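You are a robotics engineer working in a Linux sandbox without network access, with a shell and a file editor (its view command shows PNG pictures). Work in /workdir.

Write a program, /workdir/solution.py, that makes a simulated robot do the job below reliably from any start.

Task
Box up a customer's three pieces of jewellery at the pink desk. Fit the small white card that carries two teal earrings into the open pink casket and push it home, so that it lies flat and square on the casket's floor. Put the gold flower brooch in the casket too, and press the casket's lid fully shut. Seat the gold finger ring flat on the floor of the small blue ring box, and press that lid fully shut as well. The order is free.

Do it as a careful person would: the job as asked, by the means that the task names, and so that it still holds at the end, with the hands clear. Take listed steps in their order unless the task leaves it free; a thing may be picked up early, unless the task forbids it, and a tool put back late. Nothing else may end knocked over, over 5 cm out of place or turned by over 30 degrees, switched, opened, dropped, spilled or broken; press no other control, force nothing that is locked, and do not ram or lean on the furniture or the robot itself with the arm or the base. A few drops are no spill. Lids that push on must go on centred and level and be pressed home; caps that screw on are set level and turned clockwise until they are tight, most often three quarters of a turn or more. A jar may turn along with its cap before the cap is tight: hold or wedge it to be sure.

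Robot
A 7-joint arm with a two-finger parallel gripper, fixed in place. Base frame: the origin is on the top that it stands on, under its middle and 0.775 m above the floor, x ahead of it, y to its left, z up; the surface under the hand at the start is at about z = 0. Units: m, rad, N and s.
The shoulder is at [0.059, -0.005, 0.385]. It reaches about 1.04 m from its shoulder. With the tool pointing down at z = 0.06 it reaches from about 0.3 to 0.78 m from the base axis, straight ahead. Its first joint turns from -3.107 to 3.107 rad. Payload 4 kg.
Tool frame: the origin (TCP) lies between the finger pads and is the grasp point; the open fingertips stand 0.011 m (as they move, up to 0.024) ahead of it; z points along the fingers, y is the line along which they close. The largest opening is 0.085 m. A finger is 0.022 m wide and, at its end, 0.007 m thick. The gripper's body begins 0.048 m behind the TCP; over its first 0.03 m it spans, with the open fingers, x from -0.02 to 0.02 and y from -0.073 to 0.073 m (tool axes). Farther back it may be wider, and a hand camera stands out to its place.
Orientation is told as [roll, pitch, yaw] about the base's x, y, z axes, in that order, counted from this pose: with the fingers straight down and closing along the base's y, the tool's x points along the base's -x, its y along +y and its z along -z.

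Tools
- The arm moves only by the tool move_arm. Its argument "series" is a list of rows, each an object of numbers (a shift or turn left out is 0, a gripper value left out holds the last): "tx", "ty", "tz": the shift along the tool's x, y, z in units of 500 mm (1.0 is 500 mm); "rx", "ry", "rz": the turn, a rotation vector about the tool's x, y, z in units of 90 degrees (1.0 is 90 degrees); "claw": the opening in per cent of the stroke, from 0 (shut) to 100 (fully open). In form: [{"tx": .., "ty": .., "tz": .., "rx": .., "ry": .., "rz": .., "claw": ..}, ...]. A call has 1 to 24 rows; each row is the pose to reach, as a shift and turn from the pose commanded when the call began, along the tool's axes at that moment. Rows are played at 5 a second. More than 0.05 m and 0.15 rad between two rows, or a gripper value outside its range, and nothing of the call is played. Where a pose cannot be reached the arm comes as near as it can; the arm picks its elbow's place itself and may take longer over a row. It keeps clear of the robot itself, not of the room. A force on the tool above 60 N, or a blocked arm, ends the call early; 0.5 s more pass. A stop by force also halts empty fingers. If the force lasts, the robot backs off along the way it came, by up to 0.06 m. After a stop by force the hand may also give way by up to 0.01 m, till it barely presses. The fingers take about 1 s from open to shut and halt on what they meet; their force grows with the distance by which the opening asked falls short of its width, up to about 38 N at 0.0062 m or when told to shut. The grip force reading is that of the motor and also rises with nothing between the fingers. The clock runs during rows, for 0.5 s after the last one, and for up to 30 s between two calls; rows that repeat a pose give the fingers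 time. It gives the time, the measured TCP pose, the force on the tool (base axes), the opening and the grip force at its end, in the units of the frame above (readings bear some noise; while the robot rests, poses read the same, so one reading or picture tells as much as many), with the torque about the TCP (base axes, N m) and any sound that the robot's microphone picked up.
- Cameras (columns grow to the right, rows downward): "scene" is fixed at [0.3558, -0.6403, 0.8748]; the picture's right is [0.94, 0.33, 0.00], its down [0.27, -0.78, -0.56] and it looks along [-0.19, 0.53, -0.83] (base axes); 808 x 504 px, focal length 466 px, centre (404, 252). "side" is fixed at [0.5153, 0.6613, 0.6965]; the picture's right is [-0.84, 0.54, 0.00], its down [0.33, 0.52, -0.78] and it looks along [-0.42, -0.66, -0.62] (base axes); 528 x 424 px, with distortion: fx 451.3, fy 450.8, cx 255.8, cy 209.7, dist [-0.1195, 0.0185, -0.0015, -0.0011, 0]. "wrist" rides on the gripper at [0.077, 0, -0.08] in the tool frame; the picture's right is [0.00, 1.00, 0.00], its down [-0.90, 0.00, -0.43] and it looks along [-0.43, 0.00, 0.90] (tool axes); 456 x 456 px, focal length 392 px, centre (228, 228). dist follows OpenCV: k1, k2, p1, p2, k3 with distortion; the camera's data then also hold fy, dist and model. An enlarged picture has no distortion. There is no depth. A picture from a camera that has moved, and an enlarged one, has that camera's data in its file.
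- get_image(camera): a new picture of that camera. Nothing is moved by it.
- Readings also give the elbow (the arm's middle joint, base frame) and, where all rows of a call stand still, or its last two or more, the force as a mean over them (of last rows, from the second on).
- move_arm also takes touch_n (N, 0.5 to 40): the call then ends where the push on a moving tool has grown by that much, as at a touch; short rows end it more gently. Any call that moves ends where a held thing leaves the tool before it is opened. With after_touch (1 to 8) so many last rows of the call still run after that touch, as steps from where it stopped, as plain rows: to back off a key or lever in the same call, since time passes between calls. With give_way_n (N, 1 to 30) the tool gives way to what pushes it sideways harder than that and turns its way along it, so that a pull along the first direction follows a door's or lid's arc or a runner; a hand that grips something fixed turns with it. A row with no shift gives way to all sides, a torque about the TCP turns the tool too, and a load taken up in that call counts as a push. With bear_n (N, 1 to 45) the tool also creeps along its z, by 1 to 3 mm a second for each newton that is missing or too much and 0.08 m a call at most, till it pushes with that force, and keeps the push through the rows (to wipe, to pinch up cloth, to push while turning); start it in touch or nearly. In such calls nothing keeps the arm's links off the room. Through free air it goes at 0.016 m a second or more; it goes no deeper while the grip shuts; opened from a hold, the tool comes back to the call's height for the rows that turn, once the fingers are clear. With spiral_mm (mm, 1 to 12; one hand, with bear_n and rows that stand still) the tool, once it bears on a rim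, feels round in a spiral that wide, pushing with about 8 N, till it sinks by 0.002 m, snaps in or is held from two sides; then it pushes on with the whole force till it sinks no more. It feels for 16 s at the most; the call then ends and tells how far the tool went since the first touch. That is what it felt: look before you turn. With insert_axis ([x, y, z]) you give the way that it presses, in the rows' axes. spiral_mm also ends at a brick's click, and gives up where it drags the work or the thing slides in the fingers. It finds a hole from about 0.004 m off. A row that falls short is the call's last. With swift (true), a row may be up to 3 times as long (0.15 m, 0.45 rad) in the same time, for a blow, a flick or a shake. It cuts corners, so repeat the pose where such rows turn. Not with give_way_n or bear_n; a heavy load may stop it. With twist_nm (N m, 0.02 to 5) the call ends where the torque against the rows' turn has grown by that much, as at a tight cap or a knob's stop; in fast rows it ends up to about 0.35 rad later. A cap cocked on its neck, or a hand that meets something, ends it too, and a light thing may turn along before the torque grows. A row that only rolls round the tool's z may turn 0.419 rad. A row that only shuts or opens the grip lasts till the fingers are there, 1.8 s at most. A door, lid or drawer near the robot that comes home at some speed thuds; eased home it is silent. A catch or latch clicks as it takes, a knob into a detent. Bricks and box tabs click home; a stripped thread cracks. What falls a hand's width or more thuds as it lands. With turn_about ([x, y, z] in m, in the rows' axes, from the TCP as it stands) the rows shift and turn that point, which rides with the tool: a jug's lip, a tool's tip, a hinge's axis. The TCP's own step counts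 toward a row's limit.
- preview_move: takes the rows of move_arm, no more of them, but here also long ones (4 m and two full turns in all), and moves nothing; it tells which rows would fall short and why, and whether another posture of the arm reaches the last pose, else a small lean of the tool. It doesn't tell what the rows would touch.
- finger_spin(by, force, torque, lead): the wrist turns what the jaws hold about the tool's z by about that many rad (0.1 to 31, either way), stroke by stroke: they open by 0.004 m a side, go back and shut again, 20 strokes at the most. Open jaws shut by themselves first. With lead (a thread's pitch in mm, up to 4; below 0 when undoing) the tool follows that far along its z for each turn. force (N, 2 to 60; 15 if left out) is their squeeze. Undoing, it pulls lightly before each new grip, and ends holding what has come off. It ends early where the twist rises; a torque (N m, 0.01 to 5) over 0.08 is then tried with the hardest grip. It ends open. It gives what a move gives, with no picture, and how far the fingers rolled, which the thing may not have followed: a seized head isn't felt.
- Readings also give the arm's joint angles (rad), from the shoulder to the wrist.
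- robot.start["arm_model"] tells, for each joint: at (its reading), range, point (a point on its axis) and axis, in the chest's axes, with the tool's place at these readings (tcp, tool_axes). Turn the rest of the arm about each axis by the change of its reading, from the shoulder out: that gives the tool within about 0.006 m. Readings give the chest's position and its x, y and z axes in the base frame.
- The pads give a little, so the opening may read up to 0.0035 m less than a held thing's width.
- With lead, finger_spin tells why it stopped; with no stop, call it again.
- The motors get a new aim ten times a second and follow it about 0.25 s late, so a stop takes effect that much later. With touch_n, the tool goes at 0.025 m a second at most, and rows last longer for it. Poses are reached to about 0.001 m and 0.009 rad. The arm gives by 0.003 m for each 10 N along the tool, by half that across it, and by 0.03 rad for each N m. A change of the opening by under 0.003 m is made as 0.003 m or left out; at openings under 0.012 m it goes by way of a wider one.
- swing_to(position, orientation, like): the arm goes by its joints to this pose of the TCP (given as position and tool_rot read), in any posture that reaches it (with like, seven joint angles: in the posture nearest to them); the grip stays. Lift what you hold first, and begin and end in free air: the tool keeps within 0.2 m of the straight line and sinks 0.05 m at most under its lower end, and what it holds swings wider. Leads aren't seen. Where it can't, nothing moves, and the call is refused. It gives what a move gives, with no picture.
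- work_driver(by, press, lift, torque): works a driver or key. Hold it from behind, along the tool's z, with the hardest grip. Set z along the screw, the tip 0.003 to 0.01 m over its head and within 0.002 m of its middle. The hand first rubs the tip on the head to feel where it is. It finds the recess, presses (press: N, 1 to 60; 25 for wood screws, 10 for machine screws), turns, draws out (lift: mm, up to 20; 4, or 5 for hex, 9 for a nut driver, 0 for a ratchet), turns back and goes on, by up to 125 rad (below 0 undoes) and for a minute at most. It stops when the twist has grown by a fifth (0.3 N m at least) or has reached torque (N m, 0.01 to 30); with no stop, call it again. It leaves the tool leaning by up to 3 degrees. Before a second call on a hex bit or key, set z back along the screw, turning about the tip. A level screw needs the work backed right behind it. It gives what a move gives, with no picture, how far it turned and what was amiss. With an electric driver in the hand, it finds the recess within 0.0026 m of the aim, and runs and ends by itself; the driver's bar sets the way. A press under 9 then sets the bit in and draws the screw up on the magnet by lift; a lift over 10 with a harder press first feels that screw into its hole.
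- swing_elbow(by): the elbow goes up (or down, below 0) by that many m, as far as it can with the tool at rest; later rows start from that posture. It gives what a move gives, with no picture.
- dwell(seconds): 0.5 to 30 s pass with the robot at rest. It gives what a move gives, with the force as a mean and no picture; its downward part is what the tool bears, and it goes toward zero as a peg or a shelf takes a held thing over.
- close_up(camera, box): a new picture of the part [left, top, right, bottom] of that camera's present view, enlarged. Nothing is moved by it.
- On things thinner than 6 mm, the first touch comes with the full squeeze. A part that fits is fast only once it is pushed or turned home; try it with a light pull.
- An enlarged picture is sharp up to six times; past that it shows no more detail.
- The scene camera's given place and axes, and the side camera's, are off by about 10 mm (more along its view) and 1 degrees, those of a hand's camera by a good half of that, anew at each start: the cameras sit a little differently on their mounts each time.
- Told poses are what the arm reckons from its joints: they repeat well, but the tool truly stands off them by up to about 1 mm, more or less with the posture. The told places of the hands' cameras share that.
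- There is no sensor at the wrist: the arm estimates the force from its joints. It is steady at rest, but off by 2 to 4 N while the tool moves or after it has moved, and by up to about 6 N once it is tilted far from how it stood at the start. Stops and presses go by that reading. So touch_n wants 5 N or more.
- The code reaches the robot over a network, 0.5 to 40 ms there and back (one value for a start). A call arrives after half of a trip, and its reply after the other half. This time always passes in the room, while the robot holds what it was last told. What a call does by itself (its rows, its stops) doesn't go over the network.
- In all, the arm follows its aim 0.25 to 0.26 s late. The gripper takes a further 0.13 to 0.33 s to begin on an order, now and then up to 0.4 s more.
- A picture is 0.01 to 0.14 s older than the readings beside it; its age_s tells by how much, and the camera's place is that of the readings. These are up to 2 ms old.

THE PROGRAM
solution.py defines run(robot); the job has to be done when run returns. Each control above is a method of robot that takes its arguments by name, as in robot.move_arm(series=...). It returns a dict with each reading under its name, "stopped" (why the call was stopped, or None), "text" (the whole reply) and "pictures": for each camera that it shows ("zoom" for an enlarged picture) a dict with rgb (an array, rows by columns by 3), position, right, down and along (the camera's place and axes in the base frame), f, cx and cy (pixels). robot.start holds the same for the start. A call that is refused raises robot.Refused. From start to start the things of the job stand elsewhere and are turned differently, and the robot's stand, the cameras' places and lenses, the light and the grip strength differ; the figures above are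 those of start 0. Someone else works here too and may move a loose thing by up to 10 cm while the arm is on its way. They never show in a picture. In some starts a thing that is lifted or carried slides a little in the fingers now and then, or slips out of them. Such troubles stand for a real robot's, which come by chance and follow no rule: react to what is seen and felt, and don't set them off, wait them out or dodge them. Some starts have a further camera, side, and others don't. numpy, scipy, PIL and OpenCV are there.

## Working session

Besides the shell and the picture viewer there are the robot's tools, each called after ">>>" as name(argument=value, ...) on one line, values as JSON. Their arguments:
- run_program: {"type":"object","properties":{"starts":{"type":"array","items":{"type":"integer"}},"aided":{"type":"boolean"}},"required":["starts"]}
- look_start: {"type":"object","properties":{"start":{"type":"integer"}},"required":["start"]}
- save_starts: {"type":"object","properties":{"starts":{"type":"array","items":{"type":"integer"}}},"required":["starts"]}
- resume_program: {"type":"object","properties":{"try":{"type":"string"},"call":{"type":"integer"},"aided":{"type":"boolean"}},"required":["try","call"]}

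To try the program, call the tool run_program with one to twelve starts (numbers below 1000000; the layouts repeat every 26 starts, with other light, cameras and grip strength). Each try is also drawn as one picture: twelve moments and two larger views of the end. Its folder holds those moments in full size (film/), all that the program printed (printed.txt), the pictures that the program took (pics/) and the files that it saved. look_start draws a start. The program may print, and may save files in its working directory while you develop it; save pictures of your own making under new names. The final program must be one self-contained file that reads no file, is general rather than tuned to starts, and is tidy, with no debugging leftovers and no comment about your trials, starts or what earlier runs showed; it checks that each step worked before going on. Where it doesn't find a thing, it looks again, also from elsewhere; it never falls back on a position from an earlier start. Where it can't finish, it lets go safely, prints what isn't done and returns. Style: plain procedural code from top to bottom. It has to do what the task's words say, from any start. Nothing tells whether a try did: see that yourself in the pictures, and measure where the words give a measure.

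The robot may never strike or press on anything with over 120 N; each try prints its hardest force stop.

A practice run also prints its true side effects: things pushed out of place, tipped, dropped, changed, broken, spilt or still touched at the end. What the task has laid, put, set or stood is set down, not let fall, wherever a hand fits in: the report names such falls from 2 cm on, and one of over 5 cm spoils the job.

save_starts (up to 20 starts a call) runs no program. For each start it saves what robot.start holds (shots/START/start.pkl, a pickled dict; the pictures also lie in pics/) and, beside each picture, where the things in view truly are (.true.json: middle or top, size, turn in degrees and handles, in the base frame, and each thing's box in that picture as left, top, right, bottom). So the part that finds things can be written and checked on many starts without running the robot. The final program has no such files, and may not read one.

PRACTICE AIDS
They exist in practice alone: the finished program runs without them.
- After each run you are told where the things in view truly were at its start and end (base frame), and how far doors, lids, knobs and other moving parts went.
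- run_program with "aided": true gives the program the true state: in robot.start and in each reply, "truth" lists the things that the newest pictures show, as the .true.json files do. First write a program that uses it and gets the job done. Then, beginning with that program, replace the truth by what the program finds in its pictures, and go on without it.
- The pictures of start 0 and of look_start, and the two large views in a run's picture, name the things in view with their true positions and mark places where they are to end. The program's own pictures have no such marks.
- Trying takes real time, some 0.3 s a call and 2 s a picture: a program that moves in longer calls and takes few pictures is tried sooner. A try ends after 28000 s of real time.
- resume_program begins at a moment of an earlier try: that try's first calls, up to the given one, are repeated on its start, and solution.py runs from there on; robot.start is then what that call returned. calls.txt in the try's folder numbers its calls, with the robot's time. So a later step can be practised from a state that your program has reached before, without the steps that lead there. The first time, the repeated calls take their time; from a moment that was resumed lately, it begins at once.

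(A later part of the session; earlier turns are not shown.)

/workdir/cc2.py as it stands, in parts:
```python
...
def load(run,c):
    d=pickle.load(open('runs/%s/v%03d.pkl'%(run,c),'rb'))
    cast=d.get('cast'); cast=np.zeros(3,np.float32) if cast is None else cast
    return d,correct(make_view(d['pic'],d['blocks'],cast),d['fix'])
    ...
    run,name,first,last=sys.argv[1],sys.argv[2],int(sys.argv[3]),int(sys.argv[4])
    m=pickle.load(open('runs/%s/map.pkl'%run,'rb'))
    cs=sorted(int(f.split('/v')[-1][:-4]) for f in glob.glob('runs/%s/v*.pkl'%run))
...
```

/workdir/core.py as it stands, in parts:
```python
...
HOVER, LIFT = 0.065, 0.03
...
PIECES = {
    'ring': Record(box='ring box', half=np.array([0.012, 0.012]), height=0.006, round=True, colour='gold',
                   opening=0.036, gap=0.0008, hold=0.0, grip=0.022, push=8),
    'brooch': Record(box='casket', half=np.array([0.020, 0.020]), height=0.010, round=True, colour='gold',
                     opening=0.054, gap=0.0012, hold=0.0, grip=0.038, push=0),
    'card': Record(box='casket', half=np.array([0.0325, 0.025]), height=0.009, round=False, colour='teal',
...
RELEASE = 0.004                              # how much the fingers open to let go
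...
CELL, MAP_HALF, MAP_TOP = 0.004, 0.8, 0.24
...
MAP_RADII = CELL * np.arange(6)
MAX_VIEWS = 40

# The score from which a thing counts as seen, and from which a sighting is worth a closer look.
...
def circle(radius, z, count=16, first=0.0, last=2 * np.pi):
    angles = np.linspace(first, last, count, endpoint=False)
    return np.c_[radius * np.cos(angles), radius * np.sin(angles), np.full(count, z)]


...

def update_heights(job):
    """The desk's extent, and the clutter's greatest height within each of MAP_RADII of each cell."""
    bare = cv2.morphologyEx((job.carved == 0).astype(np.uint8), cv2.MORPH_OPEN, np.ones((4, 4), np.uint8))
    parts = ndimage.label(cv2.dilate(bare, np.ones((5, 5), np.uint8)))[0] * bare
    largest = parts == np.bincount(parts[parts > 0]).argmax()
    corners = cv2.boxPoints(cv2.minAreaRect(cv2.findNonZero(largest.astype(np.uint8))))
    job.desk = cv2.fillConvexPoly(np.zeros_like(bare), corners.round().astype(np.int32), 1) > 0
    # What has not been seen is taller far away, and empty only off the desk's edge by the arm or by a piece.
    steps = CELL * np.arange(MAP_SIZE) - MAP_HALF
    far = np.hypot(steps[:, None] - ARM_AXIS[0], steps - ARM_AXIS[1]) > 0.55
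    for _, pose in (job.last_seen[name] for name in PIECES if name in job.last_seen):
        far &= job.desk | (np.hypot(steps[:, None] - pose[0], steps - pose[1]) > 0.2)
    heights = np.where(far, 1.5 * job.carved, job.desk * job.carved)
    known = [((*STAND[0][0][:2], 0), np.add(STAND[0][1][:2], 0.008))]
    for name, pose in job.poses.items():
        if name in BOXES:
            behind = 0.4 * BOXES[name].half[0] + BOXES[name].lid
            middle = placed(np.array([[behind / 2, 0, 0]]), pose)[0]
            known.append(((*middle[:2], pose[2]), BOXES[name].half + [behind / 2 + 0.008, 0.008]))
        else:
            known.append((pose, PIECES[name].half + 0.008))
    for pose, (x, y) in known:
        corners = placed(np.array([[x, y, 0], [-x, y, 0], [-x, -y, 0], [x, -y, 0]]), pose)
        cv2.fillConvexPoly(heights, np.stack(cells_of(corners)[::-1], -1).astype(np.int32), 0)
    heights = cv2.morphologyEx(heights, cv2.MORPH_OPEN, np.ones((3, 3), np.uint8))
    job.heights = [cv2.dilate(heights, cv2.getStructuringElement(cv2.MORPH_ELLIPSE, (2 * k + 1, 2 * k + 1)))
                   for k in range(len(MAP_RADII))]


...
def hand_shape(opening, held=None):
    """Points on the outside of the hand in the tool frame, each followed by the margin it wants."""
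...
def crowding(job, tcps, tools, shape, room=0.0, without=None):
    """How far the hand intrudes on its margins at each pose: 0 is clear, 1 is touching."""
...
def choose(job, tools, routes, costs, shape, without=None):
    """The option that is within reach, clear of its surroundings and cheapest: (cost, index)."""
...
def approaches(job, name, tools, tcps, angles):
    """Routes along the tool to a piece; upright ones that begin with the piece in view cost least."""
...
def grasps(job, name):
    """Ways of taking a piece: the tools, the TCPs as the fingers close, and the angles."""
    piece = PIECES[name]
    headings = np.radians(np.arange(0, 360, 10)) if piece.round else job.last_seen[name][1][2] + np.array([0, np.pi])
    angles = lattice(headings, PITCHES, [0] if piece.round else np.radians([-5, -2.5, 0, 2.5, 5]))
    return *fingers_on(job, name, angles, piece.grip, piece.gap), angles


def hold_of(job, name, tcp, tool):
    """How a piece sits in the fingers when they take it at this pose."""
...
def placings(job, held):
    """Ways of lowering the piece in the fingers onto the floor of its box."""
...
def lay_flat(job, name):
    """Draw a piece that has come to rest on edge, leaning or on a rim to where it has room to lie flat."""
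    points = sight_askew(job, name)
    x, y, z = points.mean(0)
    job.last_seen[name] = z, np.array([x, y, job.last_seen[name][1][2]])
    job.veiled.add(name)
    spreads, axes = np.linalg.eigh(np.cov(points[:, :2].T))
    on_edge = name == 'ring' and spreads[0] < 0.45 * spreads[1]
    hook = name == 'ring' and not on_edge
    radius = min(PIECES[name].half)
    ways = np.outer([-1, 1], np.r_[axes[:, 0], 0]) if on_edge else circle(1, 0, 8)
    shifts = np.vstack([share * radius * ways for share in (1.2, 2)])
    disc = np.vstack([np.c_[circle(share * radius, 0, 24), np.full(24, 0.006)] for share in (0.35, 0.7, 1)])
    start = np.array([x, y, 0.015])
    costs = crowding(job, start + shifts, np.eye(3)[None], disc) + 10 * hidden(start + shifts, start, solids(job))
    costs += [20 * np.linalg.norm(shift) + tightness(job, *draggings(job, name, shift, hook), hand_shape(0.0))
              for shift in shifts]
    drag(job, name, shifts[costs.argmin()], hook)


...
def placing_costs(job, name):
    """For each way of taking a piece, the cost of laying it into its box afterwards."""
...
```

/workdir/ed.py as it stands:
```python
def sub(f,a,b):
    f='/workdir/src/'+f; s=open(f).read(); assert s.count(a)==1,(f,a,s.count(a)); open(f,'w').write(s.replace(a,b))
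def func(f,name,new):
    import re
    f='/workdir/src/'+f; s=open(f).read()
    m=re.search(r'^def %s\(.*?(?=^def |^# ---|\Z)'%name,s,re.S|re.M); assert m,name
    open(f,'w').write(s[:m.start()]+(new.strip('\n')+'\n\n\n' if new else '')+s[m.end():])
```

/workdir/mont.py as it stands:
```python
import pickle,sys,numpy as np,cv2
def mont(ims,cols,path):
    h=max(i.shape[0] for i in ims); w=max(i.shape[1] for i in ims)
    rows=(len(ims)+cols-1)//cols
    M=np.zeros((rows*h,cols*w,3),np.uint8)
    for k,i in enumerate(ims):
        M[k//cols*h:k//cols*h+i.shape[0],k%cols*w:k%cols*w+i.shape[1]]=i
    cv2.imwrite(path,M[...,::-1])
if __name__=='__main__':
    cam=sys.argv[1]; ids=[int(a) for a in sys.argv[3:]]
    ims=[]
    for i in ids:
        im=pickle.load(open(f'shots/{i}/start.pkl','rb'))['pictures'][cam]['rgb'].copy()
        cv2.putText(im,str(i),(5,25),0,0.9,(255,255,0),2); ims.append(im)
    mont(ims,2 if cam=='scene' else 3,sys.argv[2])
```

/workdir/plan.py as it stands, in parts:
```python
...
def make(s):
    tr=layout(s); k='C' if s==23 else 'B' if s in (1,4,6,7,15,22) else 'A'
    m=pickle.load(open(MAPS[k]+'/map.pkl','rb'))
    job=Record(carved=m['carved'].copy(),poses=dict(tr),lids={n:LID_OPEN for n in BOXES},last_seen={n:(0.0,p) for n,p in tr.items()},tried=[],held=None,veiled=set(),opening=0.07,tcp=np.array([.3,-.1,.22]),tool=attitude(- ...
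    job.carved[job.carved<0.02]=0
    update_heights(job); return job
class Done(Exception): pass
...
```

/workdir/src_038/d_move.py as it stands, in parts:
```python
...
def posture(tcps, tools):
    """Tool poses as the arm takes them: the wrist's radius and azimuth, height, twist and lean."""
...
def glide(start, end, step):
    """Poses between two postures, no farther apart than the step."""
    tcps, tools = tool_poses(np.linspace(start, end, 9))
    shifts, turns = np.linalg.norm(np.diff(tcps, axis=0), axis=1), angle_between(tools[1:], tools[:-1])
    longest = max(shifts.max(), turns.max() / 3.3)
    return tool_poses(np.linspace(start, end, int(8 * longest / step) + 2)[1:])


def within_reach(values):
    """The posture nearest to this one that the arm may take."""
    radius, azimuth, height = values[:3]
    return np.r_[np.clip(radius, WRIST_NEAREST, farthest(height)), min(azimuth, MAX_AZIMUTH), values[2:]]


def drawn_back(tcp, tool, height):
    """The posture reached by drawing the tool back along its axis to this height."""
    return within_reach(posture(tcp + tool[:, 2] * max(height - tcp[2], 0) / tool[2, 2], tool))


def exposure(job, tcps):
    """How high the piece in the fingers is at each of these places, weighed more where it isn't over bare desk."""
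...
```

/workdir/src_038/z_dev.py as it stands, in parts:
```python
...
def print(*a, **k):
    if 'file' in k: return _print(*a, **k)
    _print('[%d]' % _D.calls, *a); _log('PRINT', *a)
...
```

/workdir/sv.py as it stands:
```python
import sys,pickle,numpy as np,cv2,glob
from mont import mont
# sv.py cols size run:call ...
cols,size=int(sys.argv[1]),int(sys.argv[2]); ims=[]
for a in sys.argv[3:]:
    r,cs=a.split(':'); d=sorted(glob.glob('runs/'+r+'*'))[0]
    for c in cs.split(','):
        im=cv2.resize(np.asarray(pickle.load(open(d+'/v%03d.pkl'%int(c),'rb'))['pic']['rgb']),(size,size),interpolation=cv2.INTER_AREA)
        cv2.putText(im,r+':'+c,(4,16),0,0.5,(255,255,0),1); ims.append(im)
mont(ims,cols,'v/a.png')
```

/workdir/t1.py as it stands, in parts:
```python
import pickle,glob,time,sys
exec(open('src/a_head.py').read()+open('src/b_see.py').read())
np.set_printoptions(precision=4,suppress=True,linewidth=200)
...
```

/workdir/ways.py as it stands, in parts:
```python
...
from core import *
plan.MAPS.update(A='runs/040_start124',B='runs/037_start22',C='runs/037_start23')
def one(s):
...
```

```bash
cd /workdir && python3 - <<'E'
from ed import *
func('d_move.py','way_to','''
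def round_about(values, radii):
    """A posture, and others level with it on circles of these radii."""
    offsets = np.vstack([np.zeros(3), *[circle(radius, 0, 12) for radius in radii]])
    return [within_reach(values + [outward, across / values[0], 0, 0, 0, 0]) for outward, across, _ in offsets]


def way_to(job, tcp, tool):
    """Postures that lead up, across and down to a pose; a piece is kept low and turned over bare desk."""
    start, end = posture(job.tcp, job.tool), posture(tcp, tool)
    low = min(job.tcp[2], tcp[2])
    if not job.held:
        low = min(0.22, low + 0.8 * max(np.linalg.norm(tcp - job.tcp) + 0.1 * abs(end[3] - start[3]) - 0.02, 0))
    shape = hand_shape(job.opening, job.held)
    radii = [0.095, 0.19] if job.held else []

    def leg(first, last):
        tcps, tools = glide(first, last, 0.015)
        crowded = crowding(job, tcps, tools, shape, room=0.01).max()
        return crowded + (0.02 * exposure(job, tcps).sum() if job.held else 0)

    least, way = np.inf, None
    for height in np.arange(low, max(low, 1.5 * MAP_TOP) + 0.03, 0.015):
        if 2 * height >= least:
            break
        rise, fall = drawn_back(job.tcp, job.tool, height), drawn_back(tcp, tool, height)
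        leavings = [(leg(rise, spot), spot) for spot in round_about(rise, radii)]
        comings = [(leg(spot, fall), spot) for spot in round_about(fall, radii[:1])]
        pairs = [(2 * height + a + b, away, beside) for a, away in leavings for b, beside in comings]
        pairs.sort(key=lambda pair: pair[0] + 0.1 * np.linalg.norm((pair[1] - pair[2])[:2] * [1, pair[1][0]]))
        for cost, away, beside in pairs[:20]:
            cost += leg(away, beside) if cost < least else 0
            if cost < least:
                least, way = cost, [rise, away, beside, fall, end]
    return way
''')
E
./build.sh && OMP_NUM_THREADS=1 python3 ways.py | tee ways_new.txt
```

```text
 0 | r h0.327 n 40 bad  2 cr0.00  6.6s | b h0.160 n 32 bad  8 cr0.00  4.0s | c h0.083 n106 bad 12 cr0.00  5.0s
 1 | r h0.069 n 15 bad  4 cr0.00  0.6s | b h0.160 n 24 bad 12 cr0.00  3.7s | c h0.087 n 64 bad  7 cr0.00  2.2s
 2 | r h0.087 n 25 bad  4 cr0.00  1.1s | b h0.162 n 68 bad 28 cr0.00  9.8s | c h0.086 n 26 bad  8 cr0.00  1.5s
 3 | r h0.087 n 24 bad  4 cr0.00  1.4s | b h0.161 n 46 bad 21 cr0.00  6.9s | c h0.388 n 36 bad 20 cr0.00  5.9s
 4 | r h0.069 n 11 bad  4 cr0.00  0.6s | b h0.132 n 69 bad 24 cr0.00  7.8s | c h0.080 n 12 bad  6 cr0.00  0.6s
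 5 | r h0.191 n 18 bad  7 cr0.00  2.9s | b h0.161 n 42 bad 16 cr0.00  5.4s | c h0.101 n 34 bad 12 cr0.00  2.3s
 6 | r h0.069 n 37 bad  4 cr0.00  1.1s | b h0.117 n 71 bad 30 cr0.00  8.3s | c h0.082 n 17 bad  7 cr0.00  0.8s
 7 | r h0.069 n 40 bad  4 cr0.00  0.9s | b h0.162 n 58 bad 26 cr0.00  9.3s | c h0.080 n 14 bad  6 cr0.00  0.6s
 8 | r h0.087 n 31 bad  4 cr0.00  1.7s | b h0.131 n 43 bad 35 cr0.00  7.3s | c h0.238 n 89 bad  4 cr0.00 11.7s
 9 | r h0.297 n 24 bad  5 cr0.00  5.2s | b h0.161 n 15 bad  8 cr0.00  2.8s | c h0.080 n 51 bad  8 cr0.00  1.8s
10 | r h0.087 n 17 bad  4 cr0.00  1.2s | b h0.160 n 25 bad  8 cr0.00  3.3s | c h0.086 n 16 bad  8 cr0.00  1.2s
11 | r h0.087 n 38 bad  4 cr0.00  2.2s | b h0.160 n 32 bad  8 cr0.00  4.1s | c h0.089 n 31 bad 14 cr0.00  1.7s
12 | r h0.087 n 37 bad  4 cr0.00  2.1s | b h0.162 n 49 bad 20 cr0.00  7.0s | c h0.080 n 38 bad  8 cr0.00  1.2s
13 | r h0.087 n 44 bad  4 cr0.00  2.7s | b h0.117 n 66 bad 20 cr0.00  6.6s | c h0.080 n 26 bad 10 cr0.00  0.9s
14 | r h0.087 n 41 bad  4 cr0.00  2.1s | b h0.132 n 56 bad 19 cr0.00  6.2s | c h0.080 n 20 bad  7 cr0.00  0.8s
15 | r h0.072 n 18 bad  4 cr0.00  0.8s | b h0.160 n 20 bad 10 cr0.00  3.3s | c h0.081 n 37 bad  7 cr0.00  0.9s
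16 | r h0.177 n 37 bad  4 cr0.00  4.2s | b h0.160 n 35 bad  8 cr0.00  4.3s | c h0.082 n 80 bad 20 cr0.00  4.6s
17 | r h0.357 n 28 bad  1 cr0.00  6.4s | b h0.160 n 30 bad  8 cr0.00  3.8s | c h0.087 n 22 bad 10 cr0.00  1.3s
18 | r h0.087 n 25 bad  4 cr0.00  1.0s | b h0.132 n 46 bad 21 cr0.00  6.0s | c h0.089 n 41 bad  6 cr0.00  1.8s
19 | r h0.087 n 20 bad  4 cr0.00  1.0s | b h0.161 n 73 bad 29 cr0.00 11.7s | c h0.086 n 16 bad  8 cr0.00  1.1s
20 | r h0.087 n 12 bad  4 cr0.00  1.0s | b h0.160 n 40 bad 13 cr0.00  5.2s | c h0.358 n 44 bad  2 cr0.00  8.1s
21 | r h0.087 n 11 bad  4 cr0.00  1.0s | b h0.159 n 29 bad  9 cr0.00  3.8s | c h0.088 n 40 bad  7 cr0.00  1.4s
22 | r h0.069 n 14 bad  4 cr0.00  0.6s | b h0.161 n 46 bad 14 cr0.00  5.2s | c h0.089 n 16 bad  6 cr0.00  0.7s
23 | r h0.069 n 58 bad  4 cr0.00  1.4s | b h0.161 n 21 bad 12 cr0.00  3.4s | c h0.081 n 51 bad  9 cr0.00  1.6s
24 | r h0.087 n 36 bad  4 cr0.00  1.6s | b h0.132 n 52 bad 22 cr0.00  6.5s | c h0.087 n 23 bad  8 cr0.00  1.5s
25 | r h0.117 n 24 bad 14 cr0.00  2.0s | b h0.159 n 28 bad  8 cr0.00  3.8s | c h0.086 n 14 bad  8 cr0.00  1.2s
```

```bash
cd /workdir && cat > w2.py <<'E'
import sys,time,pickle,numpy as np,core,plan,ways
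from core import *
np.set_printoptions(precision=3,suppress=True,linewidth=200)
def setup(s,n):
    job=plan.make(s); p=PIECES[n]
    if n!='ring': job.lids['ring box']=0.0; del job.poses['ring']
    tools,tcps,angles=grasps(job,n); routes,costs=approaches(job,n,tools,tcps,angles)
    c,i=choose(job,tools,routes,costs+placing_costs(job,n),hand_shape(p.opening))
    job.held=hold_of(job,n,tcps[i],tools[i]); job.tool=tools[i]; job.tcp=tcps[i]+LIFT*job.tool[:,2]/job.tool[2,2]; job.opening=p.grip
    del job.poses[n]
    T,R,C=placings(job,job.held); c,k=choose(job,T,R,C,hand_shape(p.grip+RELEASE,job.held))
    return job,R[k,0],T[k],np.degrees(angles[i])
if __name__=='__main__':
  for s,n in [(20,'card'),(8,'card'),(0,'ring'),(17,'ring'),(9,'ring'),(3,'card')]:
    job,tcp,tool,a=setup(s,n); shape=hand_shape(job.opening,job.held)
    rise=drawn_back(job.tcp,job.tool,0.087); fall=drawn_back(tcp,tool,0.087)
    print(s,n,job.tcp,a,rise,fall)
    print(' out',np.array([crowding(job,*glide(rise,sp,0.015),shape,room=0.01).max() for sp in round_about(rise,[.095,.19])]).round(2))
    M=np.array([[crowding(job,*glide(sp,b,0.015),shape,room=0.01).max() for b in round_about(fall,[.095])] for sp in round_about(rise,[.095,.19])])
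    print(' mid',M.min(1).round(2))
E
OMP_NUM_THREADS=1 python3 w2.py
```

```text
20 card [ 0.345 -0.523  0.058] [-36. -15.   0.] [ 0.677 -1.016  0.087  0.387 -0.24  -0.098] [ 0.247 -0.73   0.087 -1.627  0.014  0.258]
 out [0.08 0.22 1.74 3.42 3.86 3.48 2.06 1.71 1.77 1.96 1.04 0.21 0.08 0.22 3.84 5.99 6.   5.53 2.23 1.72 2.2  1.96 1.87 1.41 0.41]
 mid [1.5  1.46 1.89 3.36 3.82 3.46 2.01 1.55 2.25 2.15 1.98 1.87 1.52 1.46 3.78 5.98 6.   5.24 1.59 1.04 2.29 2.44 2.13 2.2  1.87]
8 card [ 0.309 -0.444  0.058] [437. -15.   0.] [ 0.448 -0.927  0.087  2.271  0.167 -0.198] [ 0.261 -0.786  0.087 -1.576 -0.042  0.259]
 out [1.15 1.67 3.82 5.05 3.55 1.91 1.24 1.12 1.2  2.75 2.35 2.33 1.55 1.78 5.99 5.66 3.73 1.91 1.24 1.12 1.2  2.75 2.37 2.49 1.55]
 mid [1.14 1.68 3.74 4.95 3.34 1.32 0.   0.   1.09 2.75 2.64 2.37 1.65 1.73 5.99 5.63 3.42 0.   0.   0.   1.08 2.11 1.81 2.1  1.71]
0 ring [ 0.309 -0.46   0.057] [230.  10.   0.] [ 0.505 -0.965  0.087 -1.304  0.046 -0.167] [ 0.338 -0.462  0.087 -0.323  0.165 -0.055]
 out [1.33 1.41 2.41 5.   4.42 2.28 1.39 1.35 1.47 3.3  3.25 2.84 2.08 2.47 5.63 6.   4.9  2.32 1.39 1.33 1.47 3.3  3.25 2.97 2.75]
 mid [1.49 2.66 3.99 4.99 4.09 2.01 0.7  1.15 1.17 3.04 3.26 2.83 2.04 3.78 5.74 5.93 4.42 0.39 0.   0.   0.08 2.42 2.97 2.8  1.95]
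17 ring [ 0.361 -0.497  0.057] [330.  10.   0.] [ 0.529 -1.08   0.087  0.556  0.147  0.092] [ 0.338 -0.462  0.087 -0.323  0.165 -0.055]
 out [1.38 1.31 2.18 4.59 5.07 4.15 2.21 1.52 2.28 2.48 2.16 1.34 1.3  1.58 5.   6.   5.64 4.39 2.21 1.54 2.31 2.59 3.66 4.89 3.8 ]
 mid [2.54 3.74 4.53 5.13 5.15 4.06 1.7  1.24 1.72 2.36 2.32 1.92 2.72 4.24 5.84 6.   5.54 2.16 1.08 0.   0.41 2.15 3.04 4.02 3.21]
9 ring [ 0.335 -0.462  0.057] [270.  10.   0.] [ 0.488 -0.972  0.087 -0.599  0.143 -0.098] [ 0.338 -0.462  0.087 -0.323  0.165 -0.055]
 out [1.33 1.39 3.47 5.39 4.82 2.88 1.6  1.34 1.41 3.04 2.61 2.37 1.9  1.59 5.95 5.97 5.04 2.88 1.61 1.35 1.41 3.04 2.61 3.9  2.42]
 mid [1.86 2.95 4.41 5.36 4.43 2.21 1.06 0.69 1.24 2.67 2.69 2.42 2.16 4.06 5.98 5.86 4.56 1.19 0.   0.   1.03 2.18 2.7  2.77 2.28]
3 card [ 0.359 -0.484  0.058] [210. -15.   0.] [ 0.573 -1.172  0.087 -1.446 -0.032  0.257] [ 0.247 -0.73   0.087 -1.627  0.014  0.258]
 out [1.17 1.18 1.15 3.5  4.4  3.76 2.07 1.45 1.7  2.89 2.36 1.9  1.33 1.25 3.43 5.59 5.75 3.81 2.13 1.47 1.75 2.92 3.69 5.64 3.58]
 mid [1.48 1.5  2.15 3.82 4.35 3.12 1.88 1.27 1.52 2.58 2.64 2.13 1.51 1.52 3.88 5.52 5.61 2.28 0.   0.   0.98 2.01 2.77 4.79 2.84]
```

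```bash
cd /workdir && cat > w3.py <<'E'
from w2 import *
from mont import mont
ims=[]
for s,n,m in [(20,'card','040_start124'),(8,'card','037_start8'),(0,'ring','037_start8'),(17,'ring','040_start124')]:
    plan.MAPS['A']='runs/'+m
    job,tcp,tool,a=setup(s,n); shape=hand_shape(job.opening,job.held)
    H=job.heights[0]; im=cv2.applyColorMap((H/0.36*255).astype(np.uint8),cv2.COLORMAP_JET)[...,::-1].copy()
    e=cv2.morphologyEx(job.desk.astype(np.uint8),cv2.MORPH_GRADIENT,np.ones((2,2),np.uint8))>0; im[e]=255
    K=5; im=cv2.resize(im,None,fx=K,fy=K,interpolation=cv2.INTER_NEAREST)
    P=job.tcp+shape[:,:3]@job.tool.T
    for p in P: cv2.circle(im,(int(((p[1]+.8)/CELL+.5)*K),int(((p[0]+.8)/CELL+.5)*K)),1,(255,255,255) if p[2]<.24 else (255,0,255),-1)
    im=im[int(.9/CELL*K):int(1.36/CELL*K),int(.13/CELL*K):int(.7/CELL*K)][::-1,::-1].copy()
    cv2.putText(im,'%d %s'%(s,n),(4,16),0,0.6,(255,255,0),1); ims.append(im)
    print(s,n,a,crowding(job,job.tcp,job.tool,shape),crowding(job,job.tcp,job.tool,shape,room=.01))
mont(ims,2,'v/b.png')
E
OMP_NUM_THREADS=1 python3 w3.py; python3 sv.py 2 500 040_start124:172 040_start124:191; ls runs/040_start124/v*.pkl | tr '\n' ' ' | sed 's/runs.040_start124.//g'
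```

```text
20 card [-36. -15.   0.] 0.1132897603485839 0.41873278236914596
8 card [257. -25.   0.] 1.0417826894071238 1.1055639544686942
0 ring [240.  10.   0.] 1.297519713486064 1.6790643097093447
17 ring [330.  10.   0.] 1.211965822367049 1.3512951740132209
v004.pkl v006.pkl v010.pkl v012.pkl v014.pkl v016.pkl v020.pkl v024.pkl v027.pkl v030.pkl v033.pkl v035.pkl v038.pkl v041.pkl v042.pkl v044.pkl v045.pkl v049.pkl v050.pkl v053.pkl v054.pkl v059.pkl v060.pkl v066.pkl v078.pkl v079.pkl v080.pkl v085.pkl v086.pkl v091.pkl v092.pkl v101.pkl v102.pkl v108.pkl v120.pkl v132.pkl v139.pkl v140.pkl v146.pkl v147.pkl v153.pkl v154.pkl v160.pkl v172.pkl v173.pkl v179.pkl v191.pkl v192.pkl v197.pkl v209.pkl v210.pkl v221.pkl v222.pkl v229.pkl 
```

View /workdir/v/b.png

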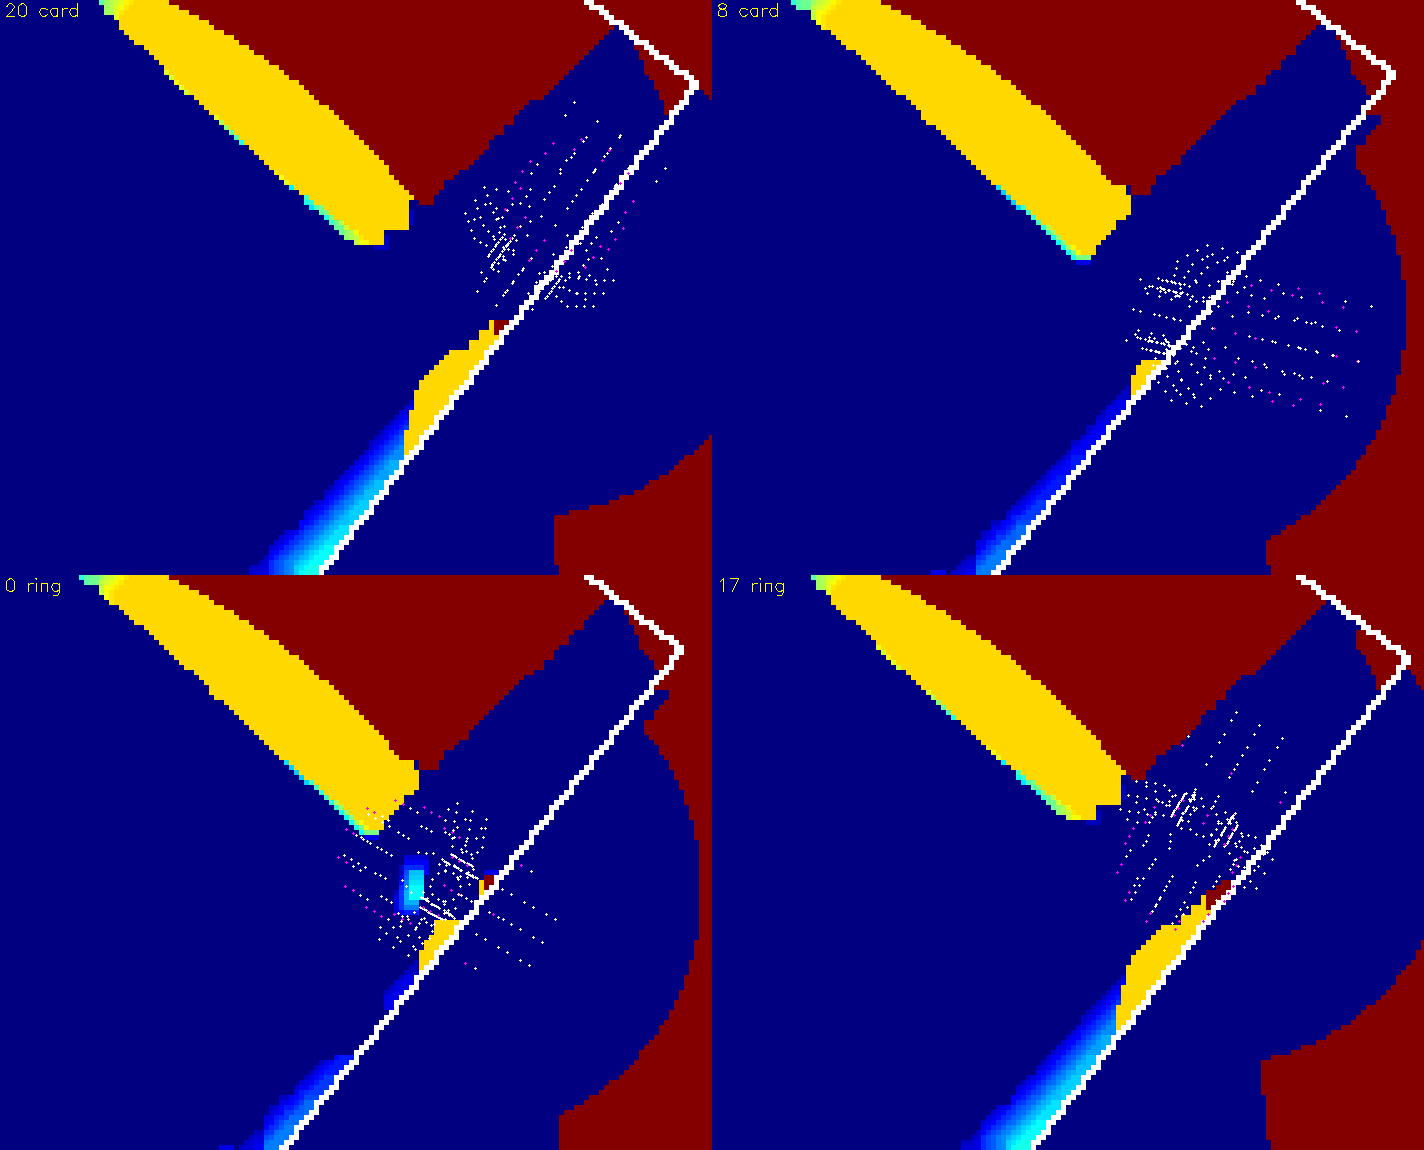

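View /workdir/v/a.png

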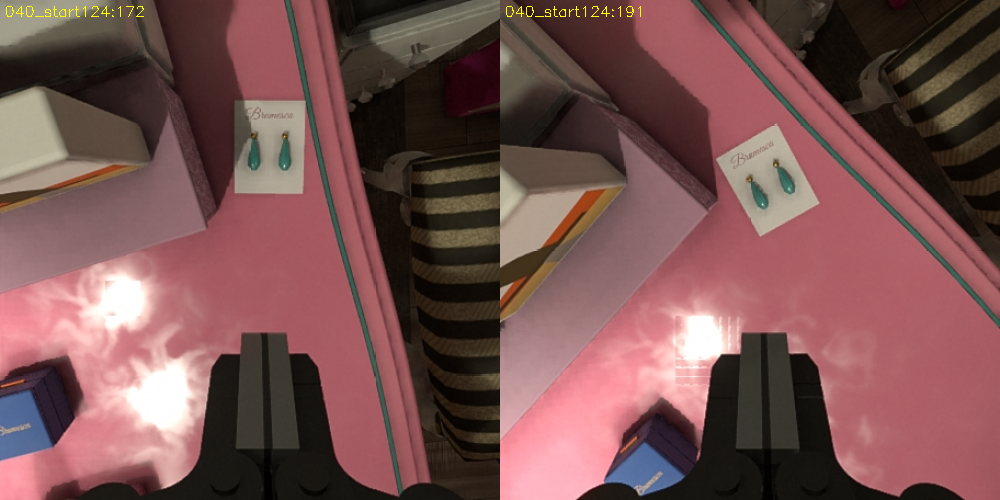

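```bash
cd /workdir && python3 - <<'E'
from ed import *
sub('c_map.py','''    # What has not been seen is taller far away, and empty only off the desk's edge by the arm or by a piece.
''','''    # The desk's edge is curved, so what is unseen along it counts only as part of something farther in.
    within = cv2.erode(job.desk.astype(np.uint8), disc(EDGE_BAND))
    clutter = np.minimum(job.carved, cv2.dilate(job.carved * within, disc(EDGE_BAND + 2 * CELL)))
    # What has not been seen is taller far away, and empty only off the desk's edge by the arm or by a piece.
''')
sub('c_map.py','''    heights = np.where(far, 1.5 * job.carved, job.desk * job.carved)
''','''    heights = np.where(job.desk, clutter, far * job.carved) * (1 + 0.5 * far.astype(np.float32))
''')
sub('c_map.py','''    job.heights = [cv2.dilate(heights, cv2.getStructuringElement(cv2.MORPH_ELLIPSE, (2 * k + 1, 2 * k + 1)))
                   for k in range(len(MAP_RADII))]
''','''    job.heights = [cv2.dilate(heights, disc(radius)) for radius in MAP_RADII]
''')
sub('c_map.py','''def update_heights(job):''','''def disc(radius):
    """The map's cells within this radius, as a kernel."""
    return cv2.getStructuringElement(cv2.MORPH_ELLIPSE, (2 * round(radius / CELL) + 1,) * 2)


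def update_heights(job):''')
sub('a_head.py','''MAX_VIEWS = 40
''','''EDGE_BAND = 0.048
MAX_VIEWS = 40
''')
sub('f_job.py','''    disc = np.vstack([np.c_[circle(share''','''    flat = np.vstack([np.c_[circle(share''')
sub('f_job.py','''np.eye(3)[None], disc) + 10''','''np.eye(3)[None], flat) + 10''')
E
./build.sh; cat > hm.py <<'E'
import sys,pickle,numpy as np,cv2,core,importlib.util
from mont import mont
from core import Record
sp=importlib.util.spec_from_file_location('old','sol_038.py'); old=importlib.util.module_from_spec(sp); sp.loader.exec_module(old)
ims=[]
for r in sys.argv[1:]:
    m=pickle.load(open('runs/%s/map.pkl'%r,'rb')); H=[]
    for mod in (old,core):
        job=Record(carved=m['carved'].copy(),poses=m['poses'],last_seen=m['last_seen']); mod.update_heights(job); H.append(job.heights[0])
    im=cv2.applyColorMap((H[1]/0.36*255).astype(np.uint8),cv2.COLORMAP_JET)[...,::-1].copy()
    im[H[0]-H[1]>0.01]=(255,0,255); im[H[0]-H[1]>0.06]=(255,255,255)
    im=cv2.resize(im[::-1,::-1][:270],None,fx=1.3,fy=1.3,interpolation=cv2.INTER_NEAREST); cv2.putText(im,r,(4,16),0,0.5,(255,255,0),1); ims.append(im)
mont(ims,3,'v/b.png')
E
python3 hm.py 040_start124 037_start8 037_start2 037_start14 037_start109 037_start114 037_start1 037_start22 037_start23; cp runs/038_start127/film/00_0s.png v/c1.png; python3 mm.py v/a.png 2 runs/038_start127/film/00_0s.png runs/038_start126/film/00_0s.png runs/038_start124/film/00_0s.png start0/pics/000_side.png
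```

```text
[(400, 640, 3), (400, 640, 3), (400, 640, 3), (424, 528, 3)]
```

View /workdir/v/b.png

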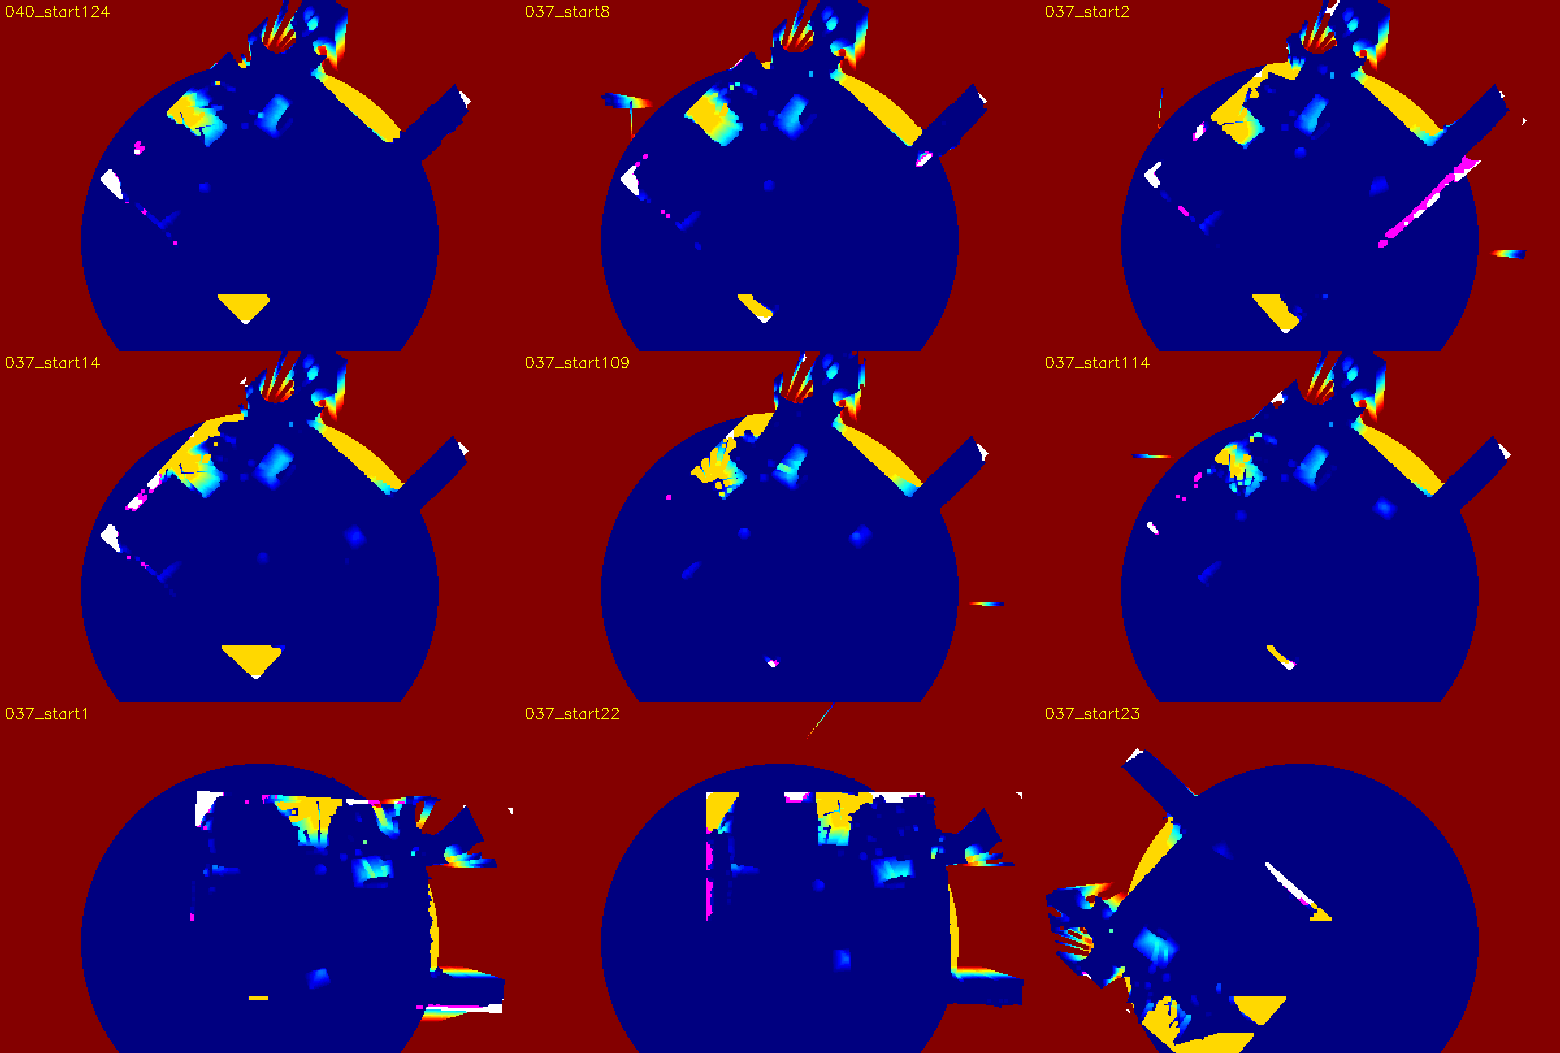

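View /workdir/v/a.png

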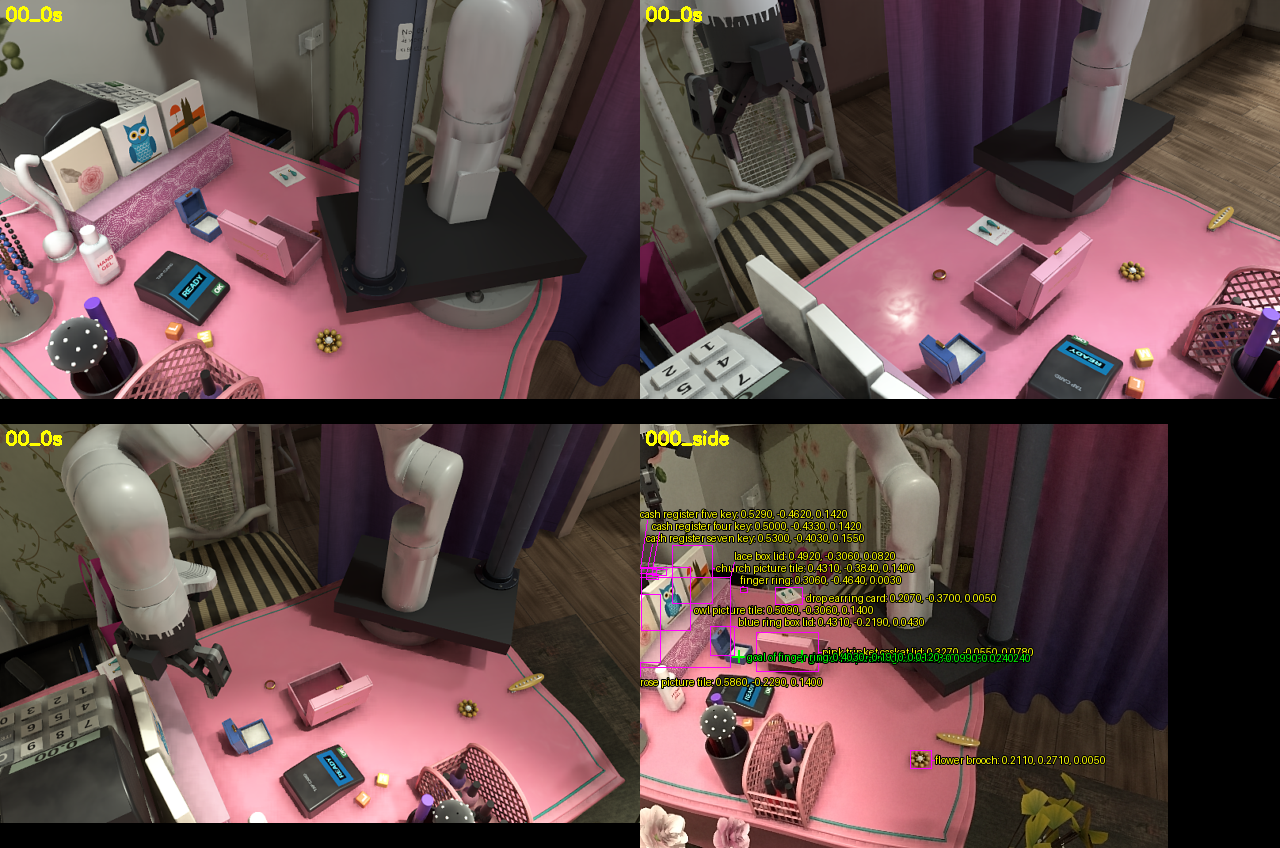

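```bash
cd /workdir && python3 - <<'E'
s=open('plan.py').read()
s=s.replace("    job.carved[job.carved<0.02]=0\n","    job.carved[(job.carved<0.03)&(cv2.erode(m['desk'].astype(np.uint8),np.ones((7,7),np.uint8))>0)]=0\n")
open('plan.py','w').write(s)
E
OMP_NUM_THREADS=1 python3 w2.py; OMP_NUM_THREADS=1 python3 w3.py
```

```text
20 card [ 0.339 -0.519  0.056] [-36.   0.   0.] [ 0.589 -1.077  0.087  0.449  0.     0.   ] [ 0.264 -0.419  0.087 -1.937  0.     0.   ]
 out [0.   0.69 1.17 3.21 3.7  3.3  1.63 0.42 0.   0.   0.   0.   0.08 1.12 3.55 6.   5.94 4.6  1.65 1.02 0.   0.37 3.37 3.91 1.58]
 mid [1.66 2.53 3.24 3.92 4.01 3.31 1.62 1.02 0.   0.   0.17 1.16 1.61 2.58 4.76 6.   5.84 3.75 1.31 0.08 0.   0.   2.73 3.53 1.28]
8 card [ 0.308 -0.451  0.056] [257.   0.   0.] [ 0.515 -1.069  0.087 -0.729  0.     0.   ] [ 0.264 -0.419  0.087 -1.937  0.     0.   ]
 out [0.   0.21 1.89 3.57 3.67 2.15 1.16 0.04 0.   0.   0.21 1.04 0.7  2.65 4.11 6.   4.96 2.11 1.16 0.04 0.   0.01 1.7  3.91 3.36]
 mid [1.11 1.71 2.93 3.89 3.18 1.6  0.16 0.   0.   0.   0.   0.08 1.06 2.45 5.15 5.95 4.17 1.11 0.   0.   0.   0.   1.44 2.64 2.46]
0 ring [ 0.304 -0.459  0.057] [290.  10.   0.] [ 0.462 -1.064  0.087 -0.158  0.171 -0.027] [ 0.338 -0.462  0.087 -0.323  0.165 -0.055]
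 out [0.16 0.16 1.96 3.9  4.01 1.53 1.05 0.16 0.   0.   0.   0.01 0.01 1.7  5.06 5.8  4.65 1.53 1.05 0.16 0.   0.   1.44 4.21 3.2 ]
 mid [1.13 2.5  3.38 4.13 3.86 1.29 1.04 0.   0.   0.   0.41 1.05 1.34 3.36 5.57 5.7  4.22 1.12 0.   0.   0.   0.   1.38 3.49 2.06]
17 ring [ 0.349 -0.493  0.057] [340.  25.   0.] [ 0.47  -1.238  0.087  0.889  0.266  0.328] [ 0.259 -0.358  0.087 -0.427  0.385 -0.175]
 out [0.   0.   1.16 3.61 4.28 3.48 1.55 1.05 0.   0.   1.22 1.53 1.11 1.82 3.16 5.88 5.21 3.57 1.54 1.05 0.   0.   3.59 5.92 5.39]
 mid [1.45 2.54 3.53 4.21 4.25 3.37 1.38 1.09 0.69 0.69 1.05 1.18 1.46 2.96 5.   5.82 4.94 1.61 0.   0.   0.   0.   3.18 5.82 4.47]
9 ring [ 0.321 -0.459  0.057] [330.  25.   0.] [ 0.409 -1.234  0.087  0.71   0.32   0.276] [ 0.259 -0.358  0.087 -0.427  0.385 -0.175]
 out [0.   0.   1.47 3.96 3.76 1.69 1.11 0.08 0.   0.   0.04 1.16 0.01 1.46 4.22 5.64 4.11 1.65 1.12 0.08 0.   0.   1.21 5.13 5.2 ]
 mid [1.1  1.84 2.9  3.94 3.57 1.32 0.71 0.   0.   0.   0.01 0.69 1.08 2.62 4.96 5.52 3.69 0.85 0.   0.   0.   0.   1.18 4.91 4.28]
3 card [ 0.351 -0.489  0.058] [210. -25.   0.] [ 0.585 -1.283  0.087 -1.335 -0.099  0.411] [ 0.25  -0.949  0.087 -1.407 -0.069  0.417]
 out [0.08 1.42 0.68 1.53 3.23 3.06 1.46 0.01 1.02 1.28 1.97 2.26 2.03 1.73 1.26 4.77 5.34 3.36 1.7  0.01 1.02 1.28 4.31 5.99 4.29]
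 mid [0.01 1.24 0.51 1.75 3.27 2.5  1.31 0.   0.08 1.15 1.72 1.98 1.8  1.44 1.53 4.68 5.18 2.42 0.   0.   0.   0.   3.46 5.85 3.5 ]
20 card [-36.   0.   0.] 0.0 0.0
8 card [257.   0.   0.] 0.0 0.21525259941407693
0 ring [70. 20.  0.] 0.0 0.07733233970118795
17 ring [340.  25.   0.] 0.0 0.00858479082580561
```

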